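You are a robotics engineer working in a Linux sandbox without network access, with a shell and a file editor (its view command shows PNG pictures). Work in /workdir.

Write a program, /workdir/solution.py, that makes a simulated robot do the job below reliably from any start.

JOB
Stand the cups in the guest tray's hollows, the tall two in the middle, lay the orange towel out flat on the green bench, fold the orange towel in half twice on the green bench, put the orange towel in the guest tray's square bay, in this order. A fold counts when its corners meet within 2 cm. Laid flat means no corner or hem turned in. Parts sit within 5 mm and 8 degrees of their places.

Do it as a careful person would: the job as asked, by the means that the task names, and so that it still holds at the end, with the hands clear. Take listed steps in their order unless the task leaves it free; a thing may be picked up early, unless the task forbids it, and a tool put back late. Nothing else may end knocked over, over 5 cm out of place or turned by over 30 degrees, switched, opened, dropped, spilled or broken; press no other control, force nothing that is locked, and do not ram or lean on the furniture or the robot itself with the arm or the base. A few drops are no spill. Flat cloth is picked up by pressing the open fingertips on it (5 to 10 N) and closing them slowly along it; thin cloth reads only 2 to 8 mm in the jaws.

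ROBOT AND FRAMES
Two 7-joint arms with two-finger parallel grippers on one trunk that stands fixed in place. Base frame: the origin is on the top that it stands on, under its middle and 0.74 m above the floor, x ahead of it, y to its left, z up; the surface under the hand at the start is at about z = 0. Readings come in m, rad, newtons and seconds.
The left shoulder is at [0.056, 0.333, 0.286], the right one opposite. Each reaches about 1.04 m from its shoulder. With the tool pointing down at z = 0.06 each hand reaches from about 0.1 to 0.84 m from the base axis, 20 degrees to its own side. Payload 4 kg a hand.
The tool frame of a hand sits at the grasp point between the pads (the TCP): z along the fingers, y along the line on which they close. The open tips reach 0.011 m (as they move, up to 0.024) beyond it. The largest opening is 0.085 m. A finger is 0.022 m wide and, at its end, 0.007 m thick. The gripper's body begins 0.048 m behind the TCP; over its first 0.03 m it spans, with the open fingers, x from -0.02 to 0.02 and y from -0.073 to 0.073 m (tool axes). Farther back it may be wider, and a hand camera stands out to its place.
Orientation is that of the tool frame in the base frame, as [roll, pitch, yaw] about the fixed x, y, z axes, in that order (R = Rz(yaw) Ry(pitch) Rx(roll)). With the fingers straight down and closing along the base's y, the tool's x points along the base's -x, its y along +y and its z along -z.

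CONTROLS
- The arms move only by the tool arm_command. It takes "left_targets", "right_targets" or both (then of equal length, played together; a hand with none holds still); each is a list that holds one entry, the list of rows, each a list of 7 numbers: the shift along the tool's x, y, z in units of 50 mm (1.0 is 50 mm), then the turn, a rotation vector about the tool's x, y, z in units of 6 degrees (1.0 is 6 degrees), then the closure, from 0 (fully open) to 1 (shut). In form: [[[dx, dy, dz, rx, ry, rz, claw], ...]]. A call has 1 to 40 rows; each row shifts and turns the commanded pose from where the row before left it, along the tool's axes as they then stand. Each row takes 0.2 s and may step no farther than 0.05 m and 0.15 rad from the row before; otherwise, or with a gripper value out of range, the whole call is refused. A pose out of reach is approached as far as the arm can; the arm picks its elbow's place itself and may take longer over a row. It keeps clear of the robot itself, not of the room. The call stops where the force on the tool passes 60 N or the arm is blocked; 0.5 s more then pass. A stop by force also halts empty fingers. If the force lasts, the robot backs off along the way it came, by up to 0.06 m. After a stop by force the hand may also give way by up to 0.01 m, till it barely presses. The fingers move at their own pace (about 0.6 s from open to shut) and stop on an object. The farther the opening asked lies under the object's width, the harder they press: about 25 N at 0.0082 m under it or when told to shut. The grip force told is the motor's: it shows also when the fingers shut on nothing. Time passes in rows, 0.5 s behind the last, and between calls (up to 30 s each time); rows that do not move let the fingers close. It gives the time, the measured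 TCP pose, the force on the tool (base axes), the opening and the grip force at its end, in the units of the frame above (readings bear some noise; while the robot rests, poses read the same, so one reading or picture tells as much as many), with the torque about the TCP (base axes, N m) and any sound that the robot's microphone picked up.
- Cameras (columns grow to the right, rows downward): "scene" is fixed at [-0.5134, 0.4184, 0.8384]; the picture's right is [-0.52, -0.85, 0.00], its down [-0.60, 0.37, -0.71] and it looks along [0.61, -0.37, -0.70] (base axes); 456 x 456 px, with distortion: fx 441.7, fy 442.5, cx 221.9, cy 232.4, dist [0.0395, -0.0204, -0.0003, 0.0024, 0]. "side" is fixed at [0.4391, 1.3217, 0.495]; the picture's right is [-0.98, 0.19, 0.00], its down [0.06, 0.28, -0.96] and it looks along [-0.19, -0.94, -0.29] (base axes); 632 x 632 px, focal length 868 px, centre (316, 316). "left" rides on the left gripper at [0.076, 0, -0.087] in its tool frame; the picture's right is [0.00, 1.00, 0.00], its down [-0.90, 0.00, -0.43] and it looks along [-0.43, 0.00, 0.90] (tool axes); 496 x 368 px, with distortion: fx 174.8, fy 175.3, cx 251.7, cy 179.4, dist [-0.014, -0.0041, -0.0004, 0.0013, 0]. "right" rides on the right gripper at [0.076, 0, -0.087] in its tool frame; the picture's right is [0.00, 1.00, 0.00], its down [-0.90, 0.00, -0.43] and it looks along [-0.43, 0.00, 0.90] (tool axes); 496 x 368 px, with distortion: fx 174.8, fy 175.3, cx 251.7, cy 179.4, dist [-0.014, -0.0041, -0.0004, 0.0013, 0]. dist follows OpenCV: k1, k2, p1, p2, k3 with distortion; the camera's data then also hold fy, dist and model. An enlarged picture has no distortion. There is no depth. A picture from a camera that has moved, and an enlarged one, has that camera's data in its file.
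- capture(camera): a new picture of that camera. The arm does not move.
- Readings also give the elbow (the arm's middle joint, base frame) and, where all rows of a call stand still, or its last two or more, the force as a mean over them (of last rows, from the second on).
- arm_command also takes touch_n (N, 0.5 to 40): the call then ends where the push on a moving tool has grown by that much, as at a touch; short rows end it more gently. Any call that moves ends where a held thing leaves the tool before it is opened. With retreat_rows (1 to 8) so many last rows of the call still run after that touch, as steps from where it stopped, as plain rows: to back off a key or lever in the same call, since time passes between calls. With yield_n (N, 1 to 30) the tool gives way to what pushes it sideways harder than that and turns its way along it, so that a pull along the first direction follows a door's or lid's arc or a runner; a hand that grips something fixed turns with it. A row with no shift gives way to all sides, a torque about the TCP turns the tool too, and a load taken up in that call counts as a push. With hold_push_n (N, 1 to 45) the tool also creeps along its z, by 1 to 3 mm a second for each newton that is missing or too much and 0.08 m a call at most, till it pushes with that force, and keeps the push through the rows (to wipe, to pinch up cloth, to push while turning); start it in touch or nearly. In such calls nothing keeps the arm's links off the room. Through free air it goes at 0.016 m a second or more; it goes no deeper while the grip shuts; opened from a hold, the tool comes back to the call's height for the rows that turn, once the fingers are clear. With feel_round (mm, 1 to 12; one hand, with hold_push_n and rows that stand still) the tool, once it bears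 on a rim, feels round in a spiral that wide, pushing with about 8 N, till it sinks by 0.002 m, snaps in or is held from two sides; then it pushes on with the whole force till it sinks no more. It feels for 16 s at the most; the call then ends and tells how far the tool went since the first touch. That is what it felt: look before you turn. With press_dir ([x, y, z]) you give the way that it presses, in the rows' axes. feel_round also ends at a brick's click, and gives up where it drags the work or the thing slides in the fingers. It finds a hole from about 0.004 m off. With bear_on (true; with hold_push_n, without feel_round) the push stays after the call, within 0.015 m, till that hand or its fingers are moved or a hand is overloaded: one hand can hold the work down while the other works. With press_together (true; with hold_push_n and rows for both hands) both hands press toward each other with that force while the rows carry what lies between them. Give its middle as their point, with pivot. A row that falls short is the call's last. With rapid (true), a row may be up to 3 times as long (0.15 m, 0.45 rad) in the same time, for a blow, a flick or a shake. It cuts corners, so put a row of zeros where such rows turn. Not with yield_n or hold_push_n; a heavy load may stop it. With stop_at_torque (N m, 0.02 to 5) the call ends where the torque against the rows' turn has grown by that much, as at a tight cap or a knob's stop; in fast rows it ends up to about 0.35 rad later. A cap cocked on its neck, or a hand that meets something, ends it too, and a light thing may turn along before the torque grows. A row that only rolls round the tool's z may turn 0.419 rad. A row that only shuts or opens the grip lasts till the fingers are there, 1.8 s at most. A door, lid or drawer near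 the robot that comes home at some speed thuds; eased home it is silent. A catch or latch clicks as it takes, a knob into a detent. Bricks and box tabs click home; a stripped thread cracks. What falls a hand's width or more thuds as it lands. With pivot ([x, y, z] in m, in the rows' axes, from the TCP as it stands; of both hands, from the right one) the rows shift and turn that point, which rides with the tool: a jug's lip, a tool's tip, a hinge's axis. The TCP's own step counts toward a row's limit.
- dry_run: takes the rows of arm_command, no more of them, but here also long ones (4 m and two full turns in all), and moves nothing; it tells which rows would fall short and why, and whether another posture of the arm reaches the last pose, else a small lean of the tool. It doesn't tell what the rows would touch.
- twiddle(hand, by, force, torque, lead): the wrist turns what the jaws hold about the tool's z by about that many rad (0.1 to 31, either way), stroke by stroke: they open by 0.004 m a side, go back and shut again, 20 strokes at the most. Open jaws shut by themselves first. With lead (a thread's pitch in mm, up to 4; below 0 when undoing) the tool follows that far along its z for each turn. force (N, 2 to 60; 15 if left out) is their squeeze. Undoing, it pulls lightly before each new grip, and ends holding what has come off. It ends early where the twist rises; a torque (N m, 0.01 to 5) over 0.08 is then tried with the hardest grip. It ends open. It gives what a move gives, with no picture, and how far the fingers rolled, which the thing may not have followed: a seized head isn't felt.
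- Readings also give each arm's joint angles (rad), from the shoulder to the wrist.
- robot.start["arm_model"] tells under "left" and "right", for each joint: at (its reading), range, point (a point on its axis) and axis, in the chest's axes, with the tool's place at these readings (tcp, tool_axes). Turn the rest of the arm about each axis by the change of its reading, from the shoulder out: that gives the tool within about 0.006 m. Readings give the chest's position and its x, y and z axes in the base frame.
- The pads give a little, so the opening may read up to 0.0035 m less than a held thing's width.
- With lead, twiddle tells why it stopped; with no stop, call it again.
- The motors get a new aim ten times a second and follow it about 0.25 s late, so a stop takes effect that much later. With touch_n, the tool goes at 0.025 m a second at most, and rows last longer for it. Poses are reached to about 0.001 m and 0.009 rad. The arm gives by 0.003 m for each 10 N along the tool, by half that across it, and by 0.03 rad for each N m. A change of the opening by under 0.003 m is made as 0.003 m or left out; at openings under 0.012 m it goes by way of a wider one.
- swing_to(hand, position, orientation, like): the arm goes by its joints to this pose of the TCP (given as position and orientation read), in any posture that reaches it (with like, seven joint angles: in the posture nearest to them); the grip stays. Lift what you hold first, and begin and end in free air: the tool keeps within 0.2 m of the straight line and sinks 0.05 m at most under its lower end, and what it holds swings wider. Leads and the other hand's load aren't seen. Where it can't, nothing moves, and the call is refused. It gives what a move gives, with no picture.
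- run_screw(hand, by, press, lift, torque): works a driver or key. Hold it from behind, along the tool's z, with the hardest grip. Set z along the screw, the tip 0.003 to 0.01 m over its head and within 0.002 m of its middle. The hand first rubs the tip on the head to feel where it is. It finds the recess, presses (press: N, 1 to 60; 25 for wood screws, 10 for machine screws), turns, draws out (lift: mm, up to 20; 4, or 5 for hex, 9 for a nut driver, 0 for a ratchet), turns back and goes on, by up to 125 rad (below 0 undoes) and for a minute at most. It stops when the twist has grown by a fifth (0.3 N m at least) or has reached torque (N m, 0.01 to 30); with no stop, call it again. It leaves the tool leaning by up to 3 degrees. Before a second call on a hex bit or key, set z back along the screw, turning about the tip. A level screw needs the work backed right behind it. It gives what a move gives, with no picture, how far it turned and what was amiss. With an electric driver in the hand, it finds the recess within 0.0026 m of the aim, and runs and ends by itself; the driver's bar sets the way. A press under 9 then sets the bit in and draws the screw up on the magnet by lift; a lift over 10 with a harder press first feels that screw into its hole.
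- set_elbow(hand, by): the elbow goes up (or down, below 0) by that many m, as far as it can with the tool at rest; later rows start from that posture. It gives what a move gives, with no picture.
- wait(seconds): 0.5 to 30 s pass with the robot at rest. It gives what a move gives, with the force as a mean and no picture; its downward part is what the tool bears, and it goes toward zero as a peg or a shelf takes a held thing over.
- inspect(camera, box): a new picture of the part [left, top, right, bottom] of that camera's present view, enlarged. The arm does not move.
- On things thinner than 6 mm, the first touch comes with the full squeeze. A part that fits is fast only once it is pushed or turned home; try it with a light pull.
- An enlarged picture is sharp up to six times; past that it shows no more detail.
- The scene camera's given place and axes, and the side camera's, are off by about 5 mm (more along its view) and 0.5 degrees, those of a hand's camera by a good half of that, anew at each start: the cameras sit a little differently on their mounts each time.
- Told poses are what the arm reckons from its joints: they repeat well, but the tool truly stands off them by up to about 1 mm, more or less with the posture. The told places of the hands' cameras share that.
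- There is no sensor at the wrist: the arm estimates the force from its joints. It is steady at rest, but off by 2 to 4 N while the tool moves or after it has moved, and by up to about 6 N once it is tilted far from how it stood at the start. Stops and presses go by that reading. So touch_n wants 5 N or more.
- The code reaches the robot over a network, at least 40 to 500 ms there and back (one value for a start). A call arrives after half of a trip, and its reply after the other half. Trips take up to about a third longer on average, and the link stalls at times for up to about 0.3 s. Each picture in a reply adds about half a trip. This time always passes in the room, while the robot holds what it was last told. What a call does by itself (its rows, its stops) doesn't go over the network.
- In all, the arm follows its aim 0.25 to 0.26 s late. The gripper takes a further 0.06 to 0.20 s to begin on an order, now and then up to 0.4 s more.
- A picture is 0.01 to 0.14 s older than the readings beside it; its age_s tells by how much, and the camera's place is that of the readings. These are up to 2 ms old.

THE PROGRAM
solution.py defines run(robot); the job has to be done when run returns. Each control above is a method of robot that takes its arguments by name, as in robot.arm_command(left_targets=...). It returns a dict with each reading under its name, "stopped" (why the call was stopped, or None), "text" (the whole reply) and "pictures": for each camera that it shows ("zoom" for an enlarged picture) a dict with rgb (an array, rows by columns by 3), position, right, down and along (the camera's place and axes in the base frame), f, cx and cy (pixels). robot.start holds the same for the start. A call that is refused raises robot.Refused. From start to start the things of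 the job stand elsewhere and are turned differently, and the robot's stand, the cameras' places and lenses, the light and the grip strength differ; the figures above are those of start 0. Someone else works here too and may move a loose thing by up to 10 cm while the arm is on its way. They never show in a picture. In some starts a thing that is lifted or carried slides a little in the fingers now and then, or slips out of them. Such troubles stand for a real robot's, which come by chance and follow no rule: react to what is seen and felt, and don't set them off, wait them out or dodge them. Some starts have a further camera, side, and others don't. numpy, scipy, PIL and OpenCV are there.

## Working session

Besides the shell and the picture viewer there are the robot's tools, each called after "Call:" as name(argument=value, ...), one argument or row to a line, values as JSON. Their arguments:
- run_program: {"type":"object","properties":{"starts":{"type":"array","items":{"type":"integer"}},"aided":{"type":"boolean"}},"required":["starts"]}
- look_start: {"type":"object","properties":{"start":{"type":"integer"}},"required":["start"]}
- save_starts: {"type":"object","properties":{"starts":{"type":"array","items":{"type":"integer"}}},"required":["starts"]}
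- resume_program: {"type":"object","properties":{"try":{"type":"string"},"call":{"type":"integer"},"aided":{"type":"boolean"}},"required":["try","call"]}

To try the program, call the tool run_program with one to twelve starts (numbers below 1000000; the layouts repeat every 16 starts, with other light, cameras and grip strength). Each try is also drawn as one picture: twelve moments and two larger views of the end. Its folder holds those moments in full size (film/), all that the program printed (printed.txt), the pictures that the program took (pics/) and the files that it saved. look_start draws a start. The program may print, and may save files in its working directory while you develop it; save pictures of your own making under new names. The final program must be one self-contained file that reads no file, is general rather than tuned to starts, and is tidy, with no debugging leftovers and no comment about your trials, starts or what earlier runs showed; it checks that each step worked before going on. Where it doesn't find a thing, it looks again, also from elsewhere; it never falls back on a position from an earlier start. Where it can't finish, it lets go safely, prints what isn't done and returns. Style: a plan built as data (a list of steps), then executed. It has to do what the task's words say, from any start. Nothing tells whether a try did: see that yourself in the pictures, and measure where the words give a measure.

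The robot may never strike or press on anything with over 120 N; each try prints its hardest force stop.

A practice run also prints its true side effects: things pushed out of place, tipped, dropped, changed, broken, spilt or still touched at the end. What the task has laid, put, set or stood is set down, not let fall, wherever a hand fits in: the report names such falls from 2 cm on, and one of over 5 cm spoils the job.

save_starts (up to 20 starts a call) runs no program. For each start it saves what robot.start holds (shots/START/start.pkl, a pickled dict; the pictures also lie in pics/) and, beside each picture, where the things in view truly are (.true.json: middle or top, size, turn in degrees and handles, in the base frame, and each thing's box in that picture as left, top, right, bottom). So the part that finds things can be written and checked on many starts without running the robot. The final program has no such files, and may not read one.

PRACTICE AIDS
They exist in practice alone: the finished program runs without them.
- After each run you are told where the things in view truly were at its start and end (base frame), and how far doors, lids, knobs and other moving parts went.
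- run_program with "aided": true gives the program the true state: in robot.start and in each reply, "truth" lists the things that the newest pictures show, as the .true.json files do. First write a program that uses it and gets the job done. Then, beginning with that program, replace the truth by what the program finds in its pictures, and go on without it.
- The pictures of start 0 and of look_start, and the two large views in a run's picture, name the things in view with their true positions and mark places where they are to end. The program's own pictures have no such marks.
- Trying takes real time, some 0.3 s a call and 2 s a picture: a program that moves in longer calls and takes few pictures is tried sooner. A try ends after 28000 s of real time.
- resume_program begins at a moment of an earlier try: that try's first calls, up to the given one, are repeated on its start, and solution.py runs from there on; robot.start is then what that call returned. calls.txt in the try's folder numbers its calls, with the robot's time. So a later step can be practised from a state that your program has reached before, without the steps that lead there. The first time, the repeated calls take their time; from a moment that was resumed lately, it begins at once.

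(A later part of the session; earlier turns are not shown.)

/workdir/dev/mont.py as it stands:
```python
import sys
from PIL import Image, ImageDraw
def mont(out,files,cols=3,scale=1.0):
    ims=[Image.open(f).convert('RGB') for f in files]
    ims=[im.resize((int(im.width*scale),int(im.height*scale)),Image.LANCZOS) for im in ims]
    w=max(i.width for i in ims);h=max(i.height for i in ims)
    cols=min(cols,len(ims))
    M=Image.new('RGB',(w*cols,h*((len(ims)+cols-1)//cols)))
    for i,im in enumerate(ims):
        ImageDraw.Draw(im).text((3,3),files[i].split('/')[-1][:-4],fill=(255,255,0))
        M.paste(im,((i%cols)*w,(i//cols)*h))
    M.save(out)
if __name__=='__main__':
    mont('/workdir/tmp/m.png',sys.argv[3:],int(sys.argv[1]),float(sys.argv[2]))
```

```bash
cd /workdir; ls; ls src dev runs | head -150; cat src/10_core.py
```

```text
__pycache__
dev
pics
runs
shots
solution.py
src
start0
tmp
dev:
devhead.py
e1.py
e2.py
e3.py
e4.py
e5.py
e6.py
lib0.py
mk.sh
mont.py
off1.py

runs:
002_start0
003_start0
004_start0
004_start1
004_start2
004_start3
005_start0
005_start1
005_start2
005_start3
005_start4
005_start5
006_start4
007_start0
007_start1
007_start10
007_start11
007_start2
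007_start3
007_start4
007_start5
007_start6
007_start7
007_start8
007_start9

src:
10_core.py
30_outline.py
"""Sets out a guest tray: cups into its hollows, the towel laid flat, folded twice and put in its bay."""
from dataclasses import dataclass, replace
from itertools import permutations

import cv2
import numpy as np
from scipy import ndimage
from scipy.optimize import least_squares
from scipy.spatial.transform import Rotation

HANDS = ("left", "right")
SIDE = {"left": 1.0, "right": -1.0}
UP = np.array([0.0, 0.0, 1.0])

# The robot (m, rad).
MAX_OPENING = 0.085
WRIST_TO_TCP = 0.31
WRIST_RANGE = (0.255, 0.72)          # distance from shoulder to wrist at which an arm moves freely
HEADING_RANGE = (-0.5, 4.2)          # heading from the arm's own bearing, toward its own side
CAMERA_PLACE = np.array([0.076, 0.0, -0.087])
CAMERA_AXES = np.array([[0.0, 1.0, 0.0], [-0.9026, 0.0, -0.4305], [-0.4305, 0.0, 0.9026]]).T


class Trouble(Exception):
    """A move or a step that did not work out."""


def unit(v):
    return np.asarray(v, float) / np.linalg.norm(v)


def dist(a, b):
    return float(np.linalg.norm(np.asarray(a) - np.asarray(b)))


def bearing(v):
    return float(np.arctan2(v[1], v[0]))


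def toward(angle):
    return np.array([np.cos(angle), np.sin(angle)])


def leftward(v):
    return np.array([-v[1], v[0]])


def wrap(angle, period=2 * np.pi):
    return (angle + period / 2) % period - period / 2


def at_height(xy, z):
    xy = np.asarray(xy, float)
    return np.concatenate([xy, np.full(xy.shape[:-1] + (1,), z)], axis=-1)


def tip_reach(opening):
    """How far the fingertips stand beyond the TCP at this opening."""
    return 0.0238 - 0.0128 * (opening / MAX_OPENING) ** 3


# ---------------------------------------------------------------- moving

@dataclass(frozen=True)
class Pose:
    """A hand with its fingers down. The camera looks toward `heading` and the jaws close across it;
    `lean` carries the wrist toward the heading."""
    xy: np.ndarray
    z: float
    heading: float = 0.0
    lean: float = 0.0
    opening: float = MAX_OPENING

    @property
    def position(self):
        return at_height(self.xy, self.z)

    @property
    def axes(self):
        return Rotation.from_euler("ZY", [self.heading, self.lean]).as_matrix() @ np.diag([-1.0, 1.0, -1.0])

    def but(self, **changes):
        return replace(self, **changes)

    def shifted(self, by=(0.0, 0.0), up=0.0):
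        return replace(self, xy=self.xy + np.asarray(by), z=self.z + up)

    def blend(self, other, f):
        names = ("xy", "z", "heading", "lean", "opening")
        return Pose(*[(1 - f) * np.asarray(getattr(self, n)) + f * np.asarray(getattr(other, n)) for n in names])


class Rig:
    """The robot's arms and hand cameras."""

    def __init__(self, robot):
        self.robot = robot
        self.state = dict(robot.start)
        chest = np.array(self.state["chest position"])
        self.shoulder = {h: np.array([0.06, 0.33 * SIDE[h], 0.0]) + chest for h in HANDS}
        self.lens = dict(robot.start.get("pictures", {}))
        self.mount = {h: np.zeros(6) for h in HANDS}
        self.aim = {h: self.measured(h) for h in HANDS}
        self.pose = {}
        for h in HANDS:
            opening = self.width(h) if self.width(h) > 0.012 else 0.0
            self.pose[h] = self.fit_heading(h, self.read_pose(h, 0.0, min(opening, MAX_OPENING)))

    def measured(self, hand):
        return (np.array(self.state[hand + "_position"], float),
                Rotation.from_euler("xyz", self.state[hand + "_orientation"]).as_matrix())

    def width(self, hand):
        return self.state[hand + "_width"]

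    def force(self, hand):
        return np.array(self.state[hand + "_force"], float)

    def read_pose(self, hand, near_heading, opening):
        position, axes = self.measured(hand)
        heading = near_heading + wrap(bearing(axes[:, 1]) - np.pi / 2 - near_heading)
        lean = float(np.arctan2(-axes[:2, 2] @ toward(heading), -axes[2, 2]))
        return Pose(position[:2], position[2], heading, lean, opening)

    def wrist_offset(self, hand, pose):
        return pose.position - WRIST_TO_TCP * pose.axes[:, 2] - self.shoulder[hand]

    def wrist_turn(self, hand, pose):
        return SIDE[hand] * (pose.heading - bearing(self.wrist_offset(hand, pose)))

    def fit_heading(self, hand, pose):
        """The same pose, with its heading counted within the wrist's own range."""
        off = self.wrist_turn(hand, pose) - np.mean(HEADING_RANGE)
        return pose.but(heading=pose.heading + SIDE[hand] * (wrap(off) - off))

    def reaches(self, hand, pose):
        span = np.linalg.norm(self.wrist_offset(hand, pose))
        return (WRIST_RANGE[0] <= span <= WRIST_RANGE[1]
                and HEADING_RANGE[0] <= self.wrist_turn(hand, pose) <= HEADING_RANGE[1])

    def _poses(self, ways, step):
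        poses = {h: [self.pose[h]] for h in ways}
        for goals in zip(*ways.values()):
            legs = [(poses[h][-1], goal) for h, goal in zip(ways, goals)]
            count = max(max(dist(a.position, b.position) / step,
                            np.hypot(a.heading - b.heading, a.lean - b.lean) / 0.135) for a, b in legs)
            count = max(1, int(np.ceil(count - 1e-6)))
            for h, (a, b) in zip(ways, legs):
                poses[h] += [a.blend(b, (i + 1) / count) for i in range(count)]
        return {h: p[1:] for h, p in poses.items()}

    def _rows(self, hand, poses):
        position, axes = self.aim[hand]
        rows = []
        for pose in poses:
            shift = axes.T @ (pose.position - position) / 0.05
            turn = Rotation.from_matrix(axes.T @ pose.axes).as_rotvec() / np.radians(6)
            claw = np.clip(1 - pose.opening / MAX_OPENING, 0, 1)
            rows.append([float(v) for v in (*shift, *turn, claw)])
            position, axes = pose.position, pose.axes
        return [rows]

    def can_move(self, ways):
        """Whether the arms could go through these poses."""
        poses = self._poses(ways, 0.08)
        if len(next(iter(poses.values()))) > 40:
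            poses = {h: p[::-1][::len(p) // 40 + 1][::-1] for h, p in poses.items()}
        reply = self.robot.dry_run(**{h + "_targets": self._rows(h, p) for h, p in poses.items()})
        note("dry", reply["text"][:260])  # DEV
        return "fall short" not in reply["text"]

    def move(self, ways, step=0.04, pressing=False, **options):
        """Take each hand through its list of poses, together. Returns True where a touch or a lost
        load ended the move early; raises Trouble where an arm was blocked or fell short."""
        poses = self._poses(ways, step)
        for first in range(0, len(next(iter(poses.values()))), 40):
            part = {h: p[first:first + 40] for h, p in poses.items()}
            try:
                reply = self.robot.arm_command(**{h + "_targets": self._rows(h, p) for h, p in part.items()}, **options)
            except self.robot.Refused as refusal:
                raise Trouble(f"a move was refused ({refusal})")
            self.state.update(reply)
            note_reply(self, reply)  # DEV
            astray = max(dist(self.measured(h)[0], p[-1].position) for h, p in part.items()) > 0.012
            for h, p in part.items():
                self._follow(h, p[-1], bool(reply["stopped"]) or astray, pressing)
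            if reply["stopped"] and "blocked" not in reply["stopped"]:
                return True
            if reply["stopped"] or astray:
                raise Trouble("an arm did not get to its pose")
        return False

    def _follow(self, hand, goal, ended_early, pressing):
        """Keep track of the pose that the robot aims at, which the next rows start from."""
        position, axes = self.measured(hand)
        if ended_early:
            self.aim[hand] = (position, axes)
            self.pose[hand] = self.read_pose(hand, self.fit_heading(hand, self.read_pose(hand, 0, 0)).heading, goal.opening)
            return
        share = 0.0 if pressing else 0.5
        lag = Rotation.from_matrix(goal.axes.T @ axes).as_rotvec()
        self.aim[hand] = (goal.position + share * (position - goal.position),
                          goal.axes @ Rotation.from_rotvec(share * lag).as_matrix())
        self.pose[hand] = goal

    def go(self, hand, *poses, **options):
        return self.move({hand: list(poses)}, **options)

    def rest(self, seconds=0.5):
        self.state.update(self.robot.wait(seconds=seconds))

    def travel(self, goals, height=0.16):
        """Take the hands to these poses over everything on the bench."""
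        ways = {}
        for h, goal in goals.items():
            now, goal = self.pose[h], self.fit_heading(h, goal)
            ways[h] = [now.but(z=max(now.z, height)), goal.but(z=max(goal.z, height)), goal]
        self.move(ways, step=0.045)

    def parked(self, hand):
        return Pose(np.array([0.40, 0.36 * SIDE[hand]]), 0.26, 0.0, 0.0, MAX_OPENING)

    def park(self, *hands):
        goals = {h: self.parked(h) for h in hands if dist(self.pose[h].position, self.parked(h).position) > 0.01}
        if goals:
            self.travel(goals)

    def picture(self, camera):
        reply = self.robot.capture(camera=camera)
        self.state.update(reply)
        return Picture(reply["pictures"][camera], self.mount.get(camera))

    def close_up(self, hand, points):
        """An enlarged picture from this hand that holds these points."""
        position, axes = self.measured(hand)
        lens, view = self.lens[hand], axes @ CAMERA_AXES
        seen = (points - position - axes @ CAMERA_PLACE) @ view
        pixels = [lens["cx"], lens["cy"]] + lens["f"] * seen[:, :2] / np.maximum(seen[:, 2:], 0.02)
        size = np.array(lens["rgb"].shape[1::-1])
        low = np.clip(pixels.min(0), 0, size - 40)
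        high = np.clip(pixels.max(0), low + 40, size)
        reply = self.robot.inspect(camera=hand, box=[int(v) for v in (*low, *high)])
        self.state.update(reply)
        return Picture(reply["pictures"]["zoom"], self.mount[hand])


# ---------------------------------------------------------------- pictures

class Picture:
    """A picture with its camera. `mount` corrects the camera's told place (m) and axes (rad)."""

    def __init__(self, data, mount=None):
        self.data = data
        self.rgb = np.asarray(data["rgb"], np.float32)
        self.axes = np.stack([data["right"], data["down"], data["along"]], axis=1).astype(float)
        self.position = np.array(data["position"], float)
        if mount is not None:
            self.position = self.position + self.axes @ mount[:3]
            self.axes = self.axes @ Rotation.from_rotvec(mount[3:]).as_matrix()
        self.focal = np.array([data["f"], data.get("fy", data["f"])])
        self.centre = np.array([data["cx"], data["cy"]])

    def project(self, points):
        seen = (points - self.position) @ self.axes
        depth = np.maximum(seen[..., 2], 1e-3)
        x, y = np.clip(seen[..., 0] / depth, -2, 2), np.clip(seen[..., 1] / depth, -2, 2)
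        if self.data.get("dist") is not None:
            k1, k2, p1, p2, k3 = self.data["dist"]
            r2 = x * x + y * y
            k = 1 + r2 * (k1 + r2 * (k2 + r2 * k3))
            x, y = (x * k + 2 * p1 * x * y + p2 * (r2 + 2 * x * x), y * k + p1 * (r2 + 2 * y * y) + 2 * p2 * x * y)
        return self.centre + self.focal * np.stack([x, y], axis=-1)

    def on_plane(self, pixels, z):
        """Where pixels of an enlarged picture lie at height z."""
        rays = at_height((pixels - self.centre) / self.focal, 1.0) @ self.axes.T
        return (self.position + rays * ((z - self.position[2]) / rays[..., 2])[..., None])[..., :2]

    def sample(self, points):
        """The colours at a grid of points, and which of these are in the picture."""
        pixels = self.project(points).astype(np.float32)
        inside = np.all((pixels >= 1) & (pixels <= np.array(self.rgb.shape[1::-1]) - 2), axis=-1)
        colours = cv2.remap(self.rgb, pixels[..., 0], pixels[..., 1], cv2.INTER_LINEAR, borderMode=cv2.BORDER_REPLICATE)
        return colours, inside


def redness(rgb):
    return np.log((rgb[..., 0] + 3) / (rgb[..., 1] + 3))


def yellowness(rgb):
    return np.log((rgb[..., 1] + 3) / (rgb[..., 2] + 3))


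class TopView:
    """A picture laid out on the plane at height z: rows run along x, columns along y."""

    def __init__(self, picture, centre, half, z, cell=0.001):
        self.picture, self.cell = picture, cell
        self.origin = np.asarray(centre, float) - half
        counts = np.round(2 * np.broadcast_to(half, 2) / cell).astype(int) + 1
        self.grid = self.origin + cell * np.stack(np.indices(counts), axis=-1)
        self.rgb, self.seen = picture.sample(at_height(self.grid, z))
        smooth = cv2.GaussianBlur(self.rgb, (0, 0), 0.8)
        red, yellow = redness(smooth), yellowness(smooth)
        green = self.seen & (red < 0.08) & (red > -0.25) & (yellow - red > 0.13)
        self.bench = np.median(smooth[green], axis=0) if green.sum() > 200 else np.array([130.0, 140.0, 118.0])
        self.red = red - redness(self.bench)
        self.yellow = yellow - yellowness(self.bench)

    def place(self, cells):
        return self.origin + self.cell * np.asarray(cells, float)

    def value(self, field, xy):
        cells = (np.asarray(xy) - self.origin) / self.cell
        return ndimage.map_coordinates(np.asarray(field, np.float32), np.moveaxis(cells, -1, 0), order=1)


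def square(centre, half, z):
    return at_height(centre + half * np.array([[1, 1], [1, -1], [-1, -1], [-1, 1]]), z)


def disc(radius):
    return cv2.getStructuringElement(cv2.MORPH_ELLIPSE, (2 * radius + 1, 2 * radius + 1))


def opened(mask, radius):
    return cv2.morphologyEx(mask.astype(np.uint8), cv2.MORPH_OPEN, disc(radius)) > 0
```

```bash
cd /workdir; cat src/30_outline.py; cat dev/devhead.py; cat dev/e6.py
```

```text
# ---------------------------------------------------------------- seeing the towel

TOWEL_SIDE = 0.28


class Outline:
    """The towel's outline on a top view, counter-clockwise in steps of 2 mm."""

    def __init__(self, view, mask):
        self.view, self.mask = view, mask
        self.area = mask.sum() * view.cell ** 2
        self.centre = view.grid[mask].mean(axis=0)
        self.whole = not (ndimage.binary_dilation(mask, iterations=3) & ~ndimage.binary_erosion(view.seen)).any()
        contours, _ = cv2.findContours(mask.astype(np.uint8), cv2.RETR_EXTERNAL, cv2.CHAIN_APPROX_NONE)
        line = view.place(max(contours, key=len)[:, 0, ::-1])
        if cv2.contourArea(line.astype(np.float32), True) < 0:
            line = line[::-1]
        line = ndimage.gaussian_filter1d(line, 1.0, axis=0, mode="wrap")
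        line = np.vstack([line, line[:1]])
        run = np.concatenate([[0], np.cumsum(np.linalg.norm(np.diff(line, axis=0), axis=1))])
        self.line = np.stack([np.interp(np.arange(0, run[-1], 0.002), run, line[:, k]) for k in (0, 1)], axis=1)

    def angles(self, steps):
        """The inner angle at each point of the outline, between the points so many steps before and after."""
        ahead, behind = np.roll(self.line, -steps, 0) - self.line, np.roll(self.line, steps, 0) - self.line
        return (np.arctan2(behind[:, 1], behind[:, 0]) - np.arctan2(ahead[:, 1], ahead[:, 0])) % (2 * np.pi)

    def tips(self):
        """Indices of the points where the outline comes to a tip."""
        angle = (self.angles(7) + self.angles(14)) / 2
        sharpest = ndimage.minimum_filter1d(angle, 21, mode="wrap")
        return np.flatnonzero((angle == sharpest) & (angle < np.radians(140)))

    def inward(self, index):
        near = self.line[np.arange(index - 16, index + 17) % len(self.line)]
        return unit(near.mean(axis=0) - self.line[index])

    def stretch(self, first, last):
        return self.line[np.arange(first, first + (last - first) % len(self.line) + 1) % len(self.line)]

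    def cover(self, points):
        return float(self.view.value(self.mask, points).mean())


def find_towel(view, tray=None):
    """The outline of the largest orange patch. Over the tray only a full orange counts, as the wood is near it."""
    strong = opened((view.red > 0.45) & (view.yellow > 0.1) & view.seen, max(1, round(0.004 / view.cell)))
    weak = (view.red > 0.24) & (view.yellow > -0.05) & view.seen
    if tray is not None:
        wood = tray.covers(view.grid, 0.012)
        weak &= ~wood | (ndimage.binary_dilation(strong, disc(max(1, round(0.003 / view.cell)))) & (view.red > 0.42))
    labels, count = ndimage.label(opened(weak, 1))
    if count == 0:
        return None
    seeds = ndimage.sum(strong, labels, np.arange(1, count + 1)) * view.cell ** 2
    if seeds.max() < 0.003:
        return None
    return Outline(view, ndimage.binary_fill_holes(labels == 1 + np.argmax(seeds)))


def rank_edges(outline):
    """Pairs of tips, likeliest first, that may be the two ends of one hem."""
    tips, angle = outline.tips(), outline.angles(14)
    ranked = []
    for first, last in permutations(tips, 2):
        a, b = outline.line[first], outline.line[last]
        between, span = outline.stretch(first, last), dist(a, b)
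        if span < 0.15 or 0.002 * len(between) > 1.6 * span:
            continue
        inward = (between - a) @ leftward(unit(b - a))
        crooked = 0.5 * np.abs(inward).mean() + 2.5 * np.maximum(inward, 0).mean()
        blunt = sum(max(0.0, angle[i] - np.radians(95)) for i in (first, last))
        misfit = max(0.4 * (TOWEL_SIDE - span), 2 * (span - TOWEL_SIDE - 0.008), 0)
        ranked.append((crooked + 0.03 * blunt + misfit, first, last))
    return sorted(ranked)


def fit_quad(outline):
    """The four corners, counter-clockwise, where straight lines along the outline's four sides meet."""
    corners = cv2.boxPoints(cv2.minAreaRect((1000 * outline.line).astype(np.float32))).astype(float) / 1000
    if cv2.contourArea(corners.astype(np.float32), True) < 0:
        corners = corners[::-1]
    for band in (0.03, 0.012, 0.006):
        sides = []
        for a, b in zip(corners, np.roll(corners, -1, 0)):
            along = (outline.line - a) @ unit(b - a) / dist(a, b)
            near = outline.line[(along > 0.12) & (along < 0.88) & (np.abs((outline.line - a) @ leftward(unit(b - a))) < band)]
            if len(near) < 10:
                near = np.array([a, b])
            dx, dy, x, y = cv2.fitLine((1000 * near).astype(np.float32), cv2.DIST_L1, 0, 0.01, 0.001).ravel()
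            sides.append([-dy, dx, (dx * y - dy * x) / 1000])
        sides = np.array(sides, float)
        corners = np.array([np.linalg.lstsq(sides[[k - 1, k], :2], sides[[k - 1, k], 2], rcond=None)[0] for k in range(4)])
    return corners


# ---- dev only
import os, time, pickle
def note(*a):
    with open('log.txt','a') as f: print(*[np.round(x,4).tolist() if isinstance(x,np.ndarray) else round(x,4) if isinstance(x,float) else x for x in a],file=f)
def note_reply(rig,r):
    ex={k:v for k,v in r.items() if not k.startswith(('left_','right_','chest','left joints','right joints','stopped in')) and k not in('text','t','pictures','truth','stopped')}
    note('  t',r.get('t'),*[f"| {h[0]} {np.round(r[h+'_position'],4).tolist()} F{r[h+'_force']} w{r[h+'_width']} g{r[h+'_gripper_force']} ez{r[h+'_elbow'][2]:.2f}" for h in HANDS],str(r['stopped'] or '')[:90],str(ex or '')[:300])
def true_towel(rig):
    t=[t for t in rig.state.get('truth',[]) if t['name']=='orange towel']; return t[0] if t else None
def show(rig,tag=''):
    t=true_towel(rig)
    if t: note('TOWEL',tag,t['own_corners'],t['lies_open'],t['top_z'])
COUNT=[0]
def save_view(tag,view,marks=(),rig=None,lines=()):
    COUNT[0]+=1
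    im=np.ascontiguousarray(np.clip(view.rgb*view.seen[...,None],0,255).astype(np.uint8)[...,::-1])
    px=lambda p:tuple(int(round(v)) for v in ((np.asarray(p[:2])-view.origin)/view.cell)[::-1])
    for p in marks: cv2.circle(im,px(p),4,(255,255,255),1)
    for a,b in lines: cv2.line(im,px(a),px(b),(255,255,0),1)
    t=rig and true_towel(rig)
    if t:
        for p in t['own_corners']: cv2.circle(im,px(p),2,(255,0,0),-1)
    cv2.imwrite(f'v{COUNT[0]:02d}_{tag}.png',im)
    d=dict(view.picture.data); d['truth']=t; d['used']=(view.picture.position,view.picture.axes); d['origin']=view.origin; d['shape']=view.seen.shape
    pickle.dump(d,open(f'v{COUNT[0]:02d}_{tag}.pkl','wb'))
def upright(rig,h,pose):
    for lean in np.radians([0,3,6,9,12,15]):
        for s in (1,-1):
            p=rig.fit_heading(h,pose.but(lean=s*lean))
            if rig.reaches(h,p): return p
def survey(rig,c,half=0.22,tag='s'):
    rig.park('left')
    for _ in range(3):
        rig.travel({'right':Pose(np.array([min(c[0]+0.04,0.52),c[1]]),0.35)})
        v=TopView(rig.close_up('right',square(c,half,0)),c,half+0.03,0.003); o=find_towel(v)
        if o.whole: break
        c=o.centre
    show(rig,tag); save_view(tag,v,o.line[o.tips()],rig); return o
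def pinch(rig,G,anchor):
    rig.travel({h:p.but(z=0.12) for h,p in G.items()},height=0.13)
    rig.move({h:[p.but(z=0.04),p.but(z=0.03),p.but(z=tip_reach(p.opening)-0.0015)] for h,p in G.items()},pressing=True)
    ways={}
    for h,p in G.items():
        z=rig.measured(h)[0][2]-0.0022; s=p.but(z=z); e=s.shifted(anchor[h]*p.opening/2,tip_reach(0)-tip_reach(p.opening)).but(opening=0.0)
        ways[h]=[s.blend(e,f) for f in (0,0.2,0.4,0.6,0.8,1)]+[e.shifted(up=0.002),e.shifted(up=0.004),e.shifted(up=0.01),e.shifted(up=0.025)]
    rig.move(ways)
    held={h:rig.width(h)>0.0008 for h in G}; note('HELD',held,[rig.width(h) for h in G]); show(rig,'pinched'); return held
def release(rig,W,anchor,layers=1,push=0.001):
    ways={}
    for h,w in W.items():
        s=rig.pose[h].but(z=tip_reach(0)+0.001*layers-push); e=s.shifted(-anchor[h]*w/2,tip_reach(w)-tip_reach(0)).but(opening=w)
        ways[h]=[s.blend(e,f) for f in (0,0.25,0.5,0.75,1)]+[e.shifted(up=0.002),e.shifted(up=0.02),e.but(z=0.12)]
    rig.move(ways); show(rig,'released')
def spot(rig,h,o,i,n,w):
    tip=o.line[i]; best=None
    pad=np.array([[a,b] for a in (-.009,-.003,.003,.009) for b in (w/2+.001,w/2+.006)]); strip=np.array([[a,b] for a in (-.009,0,.009) for b in np.linspace(-w/2,w/2,7)])
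    for turn in np.radians([0,-15,15,-30,30,-45,-60]):
        hd=n+SIDE[h]*turn; B=np.array([toward(hd),leftward(toward(hd))])
        for dx in np.arange(-.045,.046,.003):
            for dy in np.arange(-.045,.046,.003):
                c=tip+[dx,dy]; cost=np.hypot(dx,dy)+0.006*abs(turn)
                if best and cost>=best[0]: continue
                if o.cover(c+strip@B)<0.85 or min(o.cover(c+pad@B),o.cover(c-pad@B))<0.45: continue
                p=upright(rig,h,Pose(c,0.024,hd,0,w))
                if p is None: continue
                cost+=0.05*abs(p.lean)
                if not best or cost<best[0]: best=(cost,p)
def assign(a,b):
    return {'right':0,'left':1} if bearing(a)<bearing(b) else {'right':1,'left':0}
def anchors(G):
    return {h:(lambda y:y*np.sign(y@(G['left' if h=='right' else 'right'].xy-p.xy)))(leftward(toward(p.heading))) for h,p in G.items()}
def corner_grips(rig,a,b,inw,u,v,w):
    k=assign(a,b); P=[a,b]; e=unit(P[k['left']]-P[k['right']]); n=bearing(e)-np.pi/2
    return {h:upright(rig,h,Pose(P[k[h]]-SIDE[h]*e*u+inw*v,0.024,n,0,w)) for h in HANDS},n
def spread(rig,o,V,W):
    u,v,w=V
    for cost,i,j in rank_edges(o):
        a,b=o.line[i],o.line[j]; inw=leftward(unit(b-a))
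        if cost<0.012: G,n=corner_grips(rig,a,b,inw,u,v,w)
        else:
            k=assign(a,b); I=[i,j]; n=bearing(o.line[I[k['left']]]-o.line[I[k['right']]])-np.pi/2
            G={h:spot(rig,h,o,I[k[h]],n,0.034) for h in HANDS}
        if all(G.values()): break
    note('EDGE',cost,a,b,n,G); save_view('plan',o.view,[p.xy for p in G.values()],rig,[(a,b)])
    A=anchors(G); held=pinch(rig,G,A)
    if not all(held.values()):
        release(rig,{h:0.04 for h in G},A); return
    way=-np.sign(inw@toward(n))
    span=dist(rig.pose['left'].xy,rig.pose['right'].xy); x0=W[0]-way*0.15
    def pair(x,z,span): return {h:Pose(np.array([x,W[1]+SIDE[h]*span/2]),z,G[h].heading-n,0,0.0) for h in HANDS}
    up={h:rig.pose[h].but(z=0.2) for h in HANDS}; hang=pair(x0,0.33,max(span,0.19))
    rig.move({h:[up[h],hang[h]] for h in HANDS},step=0.035); show(rig,'hang')
    wide=pair(x0,0.33,0.33)
    t=rig.move({h:[wide[h]] for h in HANDS},step=0.003,touch_n=6)
    span=dist(rig.measured('left')[0],rig.measured('right')[0]); note('SPAN',t,span); show(rig,'taut')
    span-=0.002
    S=[pair(x0,0.30,span),pair(x0+way*0.05,0.235,span),pair(W[0]+way*0.12,0.04,span),pair(W[0]+way*0.13,0.03,span)]
    rig.move({h:[s[h] for s in S] for h in HANDS},step=0.025); show(rig,'laid')
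    release(rig,{h:G[h].opening for h in G},anchors(rig.pose))
def arc(rig,ends,height,n=12,zend=0.032):
    ways={}
    for h,e in ends.items():
        s=rig.pose[h]; e=s.but(xy=e,z=zend,lean=0.0)
        ways[h]=[s.blend(e,(1-np.cos(t))/2).shifted(up=height*np.sin(t)) for t in np.linspace(0,np.pi,n+1)[1:]]
    rig.move(ways,step=0.025)
def gaps(rig,tag):
    C=np.array(true_towel(rig)['own_corners']); note('GAPS',tag,[round(dist(C[i],C[j]),3) for i in range(4) for j in range(i)])
def run(robot):
    rig=Rig(robot); K=int(os.getcwd().split('start')[-1].split('/')[0]) if 'start' in os.getcwd() else int(rig.measured('left')[0][0]*1e4)
    V=[(0.020,0.010,0.030),(0.014,0.010,0.036),(0.026,0.012,0.036),(0.022,0.004,0.034)][K%4]; note('VAR',K,V,os.getcwd())
    tray=[t for t in robot.start['truth'] if t['name']=='guest tray'][0]['centre']
    W=np.array([0.43,min(0.0,tray[1]-0.33)])
    o=survey(rig,np.array(true_towel(rig)['centre'][:2]),0.16)
    for k in range(3):
        spread(rig,o,V,W); o=survey(rig,W); note('AREA',o.area,fit_quad(o))
        if k>=1 and o.area>0.073: break
    else: return
    Q=fit_quad(o); k=np.argmin([(Q[i]+Q[(i+1)%4])[0] for i in range(4)]); a,b,c,d=np.roll(Q,-k,0)
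    inw=leftward(unit(b-a)); G,n=corner_grips(rig,a,b,inw,*V); A=anchors(G)
    if not all(pinch(rig,G,A).values()): return
    far={h:(d-a if dist(G[h].xy,a)<dist(G[h].xy,b) else c-b) for h in HANDS}
    arc(rig,{h:rig.pose[h].xy+far[h]-2*V[1]*inw for h in HANDS},0.08); show(rig,'folded')
    release(rig,{h:V[2] for h in HANDS},A,2); o=survey(rig,W+[0.07,0],0.18,'fold1'); gaps(rig,'1')
    Q=fit_quad(o); k=np.argmin([(Q[i]+Q[(i+1)%4])[1] for i in range(4)]); a,b,c,d=np.roll(Q,-k,0); inw=leftward(unit(b-a))
    mode=(K//4)%3; note('MODE',mode)
    if mode==0: v=0.010; g=Pose((a+b)/2+v*inw,0.024,bearing(inw)-np.pi,0,0.04); A=0*inw; back=2*v
    if mode==1: v=0.010; g=Pose((a+b)/2+v*inw,0.024,bearing(inw)-np.pi/2,0,0.036); A=inw; back=0.028+0.008
    if mode==2: v=0.010; g=Pose((a+b)/2+v*inw,0.024,bearing(inw)-np.pi,0,0.06); A=0*inw; back=2*v
    if not pinch(rig,{'right':g},{'right':A})['right']: return
    arc(rig,{'right':rig.pose['right'].xy+(c+d-a-b)/2-back*inw},0.08,zend=0.034); show(rig,'folded2')
    release(rig,{'right':g.opening},{'right':-A},4); o=survey(rig,W+[0.07,0.07],0.13,'fold2'); gaps(rig,'2')
```

```bash
cd /workdir; for k in 0 7 2 3; do echo "=== $k"; tail -n 7 runs/007_start$k/log.txt | cut -c1-700; done; ls runs/007_start1 runs/007_start1/*/ | head -80
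```

```text
=== 0
VAR 0 (0.02, 0.01, 0.03) /workdir/runs/007_start0
  t 1.5 | l [0.4, 0.3601, 0.2599] F[0.6, -1.3, -0.9] w0.085 g0.0 ez0.64 | r [0.4431, -0.1238, 0.2771] F[-0.6, 0.7, 0.3] w0.085 g0.0 ez0.67  
  t 3.4 | l [0.4005, 0.3597, 0.2598] F[0.6, -1.1, -0.9] w0.085 g0.2 ez0.64 | r [0.4476, -0.195, 0.3502] F[-0.8, 0.0, -0.4] w0.085 g0.0 ez0.69  
TOWEL s [[0.423, -0.109, 0.002], [0.378, -0.175, 0.001], [0.329, -0.248, 0.001], [0.531, -0.185, 0.01]] 0.24 0.061
EDGE 0.0441 [0.3304, -0.2501] [0.532, -0.1899] -1.2809 {'left': Pose(xy=array([ 0.50798643, -0.19592044]), z=0.024, heading=np.float64(-1.2808644886875058), lean=np.float64(0.0), opening=0.034), 'right': Pose(xy=array([ 0.35135925, -0.2530736 ]), z=0.024, heading=np.float64(-1.2808644886875058), lean=np.float64(0.0), opening=0.034)}
  t 9.0 | l [0.5017, -0.1666, 0.1369] F[-0.7, 0.7, -0.2] w0.0339 g0.0 ez0.37 | r [0.3517, -0.2533, 0.1302] F[-1.4, -0.1, 0.1] w0.0339 g0.0 ez0.69  {'left hand out of reach, approached as far as the arm can': 'row 14 (row 14: joint 7 at its end (1 is at the shoulder); short by 0.031 m and 0.07 rad)'}
=== 7
VAR 7 (0.022, 0.004, 0.034) /workdir/runs/007_start7
  t 1.6 | l [0.3996, 0.3599, 0.2596] F[0.2, -0.6, -0.8] w0.0852 g0.0 ez0.60 | r [0.4466, -0.1091, 0.2453] F[0.0, 0.1, 0.0] w0.0852 g0.2 ez0.67  
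  t 3.5 | l [0.3996, 0.3598, 0.2594] F[0.2, -0.5, -0.6] w0.0852 g0.1 ez0.60 | r [0.4469, -0.2909, 0.3503] F[0.2, -0.1, -1.3] w0.0852 g0.0 ez0.70  
TOWEL s [[0.433, -0.204, 0.003], [0.386, -0.268, 0.001], [0.307, -0.343, 0.002], [0.514, -0.266, 0.001]] 0.25 0.058
EDGE 0.0479 [0.3084, -0.3426] [0.5156, -0.301] -1.3728 {'left': Pose(xy=array([ 0.49760574, -0.29204217]), z=0.024, heading=np.float64(-1.3728019135693261), lean=np.float64(-0.15707963267948966), opening=0.034), 'right': Pose(xy=array([ 0.32939069, -0.34261425]), z=0.024, heading=np.float64(-1.1110025257701766), lean=np.float64(0.0), opening=0.034)}
  t 8.3 | l [0.4885, -0.2338, 0.1409] F[0.1, 0.2, -0.7] w0.0372 g0.1 ez0.39 | r [0.3377, -0.3392, 0.1443] F[0.6, 0.9, -0.7] w0.0372 g0.1 ez0.70  {'left hand out of reach, approached as far as the arm can': 'row 15 (row 15: joint 7 at its end (1 is at the shoulder); short by 0.015 m and 0.035 rad)'}
=== 2
EDGE 0.0103 [0.3451, 0.0487] [0.3414, -0.219] -0.0141 {'left': Pose(xy=array([0.35676315, 0.02249265]), z=0.024, heading=np.float64(-0.014070896862799387), lean=np.float64(0.0), opening=0.036), 'right': Pose(xy=array([ 0.35372843, -0.19316672]), z=0.024, heading=np.float64(-0.014070896862799387), lean=np.float64(0.0), opening=0.036)}
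  t 35.2 | l [0.3564, 0.0234, 0.1203] F[-0.4, 0.5, 1.9] w0.0364 g0.2 ez0.48 | r [0.3536, -0.1944, 0.1201] F[0.2, 1.1, 1.2] w0.0356 g0.1 ez0.68  
  t 36.8 | l [0.3569, 0.0222, 0.0242] F[-2.0, 0.9, 9.8] w0.0364 g0.9 ez0.42 | r [0.354, -0.1935, 0.0246] F[-1.3, 1.0, 7.4] w0.0356 g0.2 ez0.63  
  t 39.6 | l [0.3569, 0.0048, 0.0484] F[-0.6, -0.2, -0.1] w0.002 g36.6 ez0.44 | r [0.3541, -0.1762, 0.0494] F[-1.1, 1.1, 0.6] w0.0024 g43.9 ez0.64  
HELD {'left': True, 'right': True} [0.002, 0.0024]
TOWEL pinched [[0.341, 0.014, 0.017], [0.339, -0.18, 0.011], [0.562, -0.234, 0.012], [0.554, 0.025, 0.024]] 0.76 0.038
  t 42.7 | l [0.5053, -0.001, 0.2869] F[-1.9, -0.1, -0.3] w0.002 g36.0 ez0.46 | r [0.5244, -0.1897, 0.2971] F[-0.6, 1.1, 0.1] w0.0024 g43.1 ez0.66  {'left hand out of reach, approached as far as the arm can': 'row 11 (row 11: joint 6, 7 at its end (1 is at the shoulder); short by 0.021 m and 0.0 rad)'}
=== 3
EDGE 0.0386 [0.3463, -0.3358] [0.5414, -0.2263] -1.0596 {'left': Pose(xy=array([ 0.52039146, -0.23533668]), z=0.024, heading=np.float64(-1.059550761073507), lean=np.float64(-0.05235987755982989), opening=0.034), 'right': Pose(xy=array([ 0.36727191, -0.3327978 ]), z=0.024, heading=np.float64(-1.059550761073507), lean=np.float64(0.0), opening=0.034)}
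  t 8.6 | l [0.5185, -0.2348, 0.1197] F[2.9, 0.4, 2.6] w0.0336 g0.0 ez0.41 | r [0.3666, -0.3322, 0.1202] F[-0.4, -0.6, 1.9] w0.0336 g0.1 ez0.69  
  t 10.2 | l [0.5201, -0.2367, 0.0253] F[2.3, 0.2, 7.3] w0.034 g0.2 ez0.39 | r [0.3676, -0.3325, 0.0254] F[-1.3, -0.5, 9.0] w0.034 g0.9 ez0.64  
  t 13.0 | l [0.5049, -0.2441, 0.0486] F[2.1, -0.2, 2.5] w0.0024 g44.2 ez0.41 | r [0.382, -0.3248, 0.0492] F[-1.0, -0.1, -1.3] w0.0024 g43.9 ez0.65  
HELD {'left': True, 'right': True} [0.0024, 0.0024]
TOWEL pinched [[0.428, -0.168, 0.003], [0.401, -0.239, 0.001], [0.374, -0.313, 0.023], [0.506, -0.246, 0.033]] 0.23 0.052
  t 15.3 | l [0.5052, -0.2422, 0.1756] F[1.8, 2.3, 2.3] w0.0024 g44.0 ez0.41 | r [0.3815, -0.3241, 0.2002] F[-0.9, -0.4, -2.3] w0.0024 g44.0 ez0.70  {'left hand out of reach, approached as far as the arm can': 'row 5 (row 5: joint 4 at its end (1 is at the shoulder); short by 0.024 m and 0.0 rad)'}
runs/007_start1:
calls.txt
film
film.png
log.txt
pics
printed.txt
solution.py
v01_s.pkl
v01_s.png
v02_plan.pkl
v02_plan.png
v03_s.pkl
v03_s.png
v04_plan.pkl
v04_plan.png
v05_s.pkl
v05_s.png
v06_fold1.pkl
v06_fold1.png
v07_fold2.pkl
v07_fold2.png

runs/007_start1/film/:
00_0s.png
01_13s.png
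02_19s.png
03_32s.png
04_39s.png
05_49s.png
06_57s.png
07_68s.png
08_75s.png
09_88s.png
10_93s.png
11_105s.png

runs/007_start1/pics/:
000_left.json
000_left.png
000_right.json
000_right.png
000_scene.json
000_scene.png
000_side.json
000_side.png
003_zoom.json
003_zoom.png
018_zoom.json
018_zoom.png
033_zoom.json
033_zoom.png
044_zoom.json
044_zoom.png
054_zoom.json
054_zoom.png
```

```bash
cd /workdir; python3 dev/mont.py 4 0.8 runs/007_start{1,5,6,8,9,10,11}/v*_fold1.png; cat runs/007_start1/log.txt | grep -v '^  t' | cut -c1-400
```

```text
VAR 1 (0.014, 0.01, 0.036) /workdir/runs/007_start1
TOWEL s [[0.345, -0.106, 0.002], [0.309, -0.172, 0.001], [0.254, -0.239, 0.002], [0.456, -0.179, 0.016]] 0.23 0.065
EDGE 0.0449 [0.2531, -0.2401] [0.454, -0.1828] -1.293 {'left': Pose(xy=array([ 0.42396135, -0.19179847]), z=0.024, heading=np.float64(-1.031219085260591), lean=np.float64(0.0), opening=0.034), 'right': Pose(xy=array([ 0.27106746, -0.24608336]), z=0.024, heading=np.float64(-0.5076203096622922), lean=np.float64(0.15707963267948966), opening=0.034)}
HELD {'left': True, 'right': True} [0.0037, 0.003]
TOWEL pinched [[0.343, -0.104, 0.001], [0.31, -0.172, 0.001], [0.263, -0.224, 0.035], [0.424, -0.202, 0.013]] 0.19 0.05
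TOWEL hang [[0.234, 0.022, 0.097], [0.274, -0.219, 0.105], [0.27, -0.206, 0.313], [0.287, 0.011, 0.292]] 0.16 0.324
SPAN True 0.199
TOWEL taut [[0.22, 0.02, 0.099], [0.285, -0.216, 0.103], [0.27, -0.21, 0.314], [0.288, 0.014, 0.293]] 0.15 0.325
TOWEL laid [[0.34, 0.046, 0.008], [0.371, -0.225, 0.001], [0.549, -0.21, 0.011], [0.56, 0.02, 0.001]] 0.72 0.023
TOWEL released [[0.34, 0.047, 0.005], [0.373, -0.225, 0.001], [0.551, -0.21, 0.018], [0.551, 0.048, 0.009]] 0.77 0.022
TOWEL s [[0.34, 0.047, 0.005], [0.373, -0.225, 0.001], [0.551, -0.21, 0.018], [0.551, 0.048, 0.009]] 0.77 0.022
AREA 0.0583 [[0.3321, 0.0474], [0.3714, -0.2254], [0.5892, -0.2006], [0.5655, 0.0504]]
EDGE 0.0073 [0.339, 0.0456] [0.3733, -0.2237] 0.1266 {'left': Pose(xy=array([0.35071549, 0.03298195]), z=0.024, heading=np.float64(0.12664358043661272), lean=np.float64(0.0), opening=0.036), 'right': Pose(xy=array([ 0.38147071, -0.20856697]), z=0.024, heading=np.float64(0.1266435804366126), lean=np.float64(0.0), opening=0.036)}
HELD {'left': True, 'right': True} [0.0022, 0.0022]
TOWEL pinched [[0.343, 0.015, 0.024], [0.37, -0.192, 0.024], [0.545, -0.208, 0.018], [0.551, 0.048, 0.009]] 0.72 0.036
TOWEL hang [[0.571, 0.006, 0.306], [0.571, -0.204, 0.305], [0.603, -0.237, 0.078], [0.641, 0.023, 0.084]] 0.22 0.318
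SPAN True 0.2275
TOWEL taut [[0.57, 0.014, 0.306], [0.571, -0.214, 0.306], [0.581, -0.24, 0.077], [0.599, 0.025, 0.081]] 0.19 0.318
TOWEL laid [[0.292, 0.014, 0.007], [0.292, -0.214, 0.006], [0.564, -0.245, 0.001], [0.561, 0.03, 0.01]] 0.97 0.02
TOWEL released [[0.29, 0.026, 0.004], [0.291, -0.226, 0.001], [0.563, -0.245, 0.001], [0.561, 0.03, 0.01]] 1.0 0.014
TOWEL s [[0.29, 0.026, 0.004], [0.291, -0.226, 0.001], [0.563, -0.245, 0.001], [0.561, 0.03, 0.01]] 1.0 0.014
AREA 0.0741 [[0.2875, 0.0338], [0.2885, -0.2349], [0.562, -0.2435], [0.562, 0.0308]]
HELD {'left': True, 'right': True} [0.0022, 0.0022]
TOWEL pinched [[0.291, 0.002, 0.025], [0.29, -0.203, 0.024], [0.56, -0.245, 0.001], [0.557, 0.03, 0.01]] 0.92 0.037
TOWEL folded [[0.547, -0.001, 0.008], [0.544, -0.212, 0.007], [0.563, -0.245, 0.001], [0.559, 0.03, 0.001]] 0.42 0.021
TOWEL released [[0.543, 0.008, 0.004], [0.542, -0.224, 0.006], [0.565, -0.248, 0.001], [0.557, 0.031, 0.001]] 0.43 0.022
TOWEL fold1 [[0.543, 0.008, 0.004], [0.542, -0.224, 0.006], [0.565, -0.248, 0.001], [0.557, 0.031, 0.001]] 0.43 0.022
GAPS 1 [0.232, 0.257, 0.034, 0.027, 0.255, 0.279]
MODE 0
HELD {'right': True} [0.0022]
TOWEL pinched [[0.542, 0.002, 0.004], [0.535, -0.229, 0.026], [0.559, -0.252, 0.001], [0.556, 0.025, 0.001]] 0.41 0.039
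TOWEL folded2 [[0.546, 0.025, 0.004], [0.498, -0.024, 0.016], [0.585, -0.074, 0.001], [0.572, 0.037, 0.001]] 0.23 0.037
TOWEL released [[0.548, 0.031, 0.005], [0.489, -0.031, 0.015], [0.583, -0.058, 0.002], [0.573, 0.036, 0.001]] 0.23 0.04
TOWEL fold2 [[0.548, 0.031, 0.005], [0.489, -0.031, 0.015], [0.583, -0.058, 0.002], [0.573, 0.036, 0.001]] 0.23 0.04
GAPS 2 [0.086, 0.096, 0.099, 0.026, 0.108, 0.095]Traceback (most recent call last):
  File "/workdir/dev/mont.py", line 14, in <module>
    mont('/workdir/tmp/m.png',sys.argv[3:],int(sys.argv[1]),float(sys.argv[2]))
    ~~~~^^^^^^^^^^^^^^^^^^^^^^^^^^^^^^^^^^^^^^^^^^^^^^^^^^^^^^^^^^^^^^^^^^^^^^^
  File "/workdir/dev/mont.py", line 4, in mont
    ims=[Image.open(f).convert('RGB') for f in files]
         ~~~~~~~~~~^^^
    fp = builtins.open(filename, "rb")
FileNotFoundError: [Errno 2] No such file or directory: 'runs/007_start11/v*_fold1.png'
```

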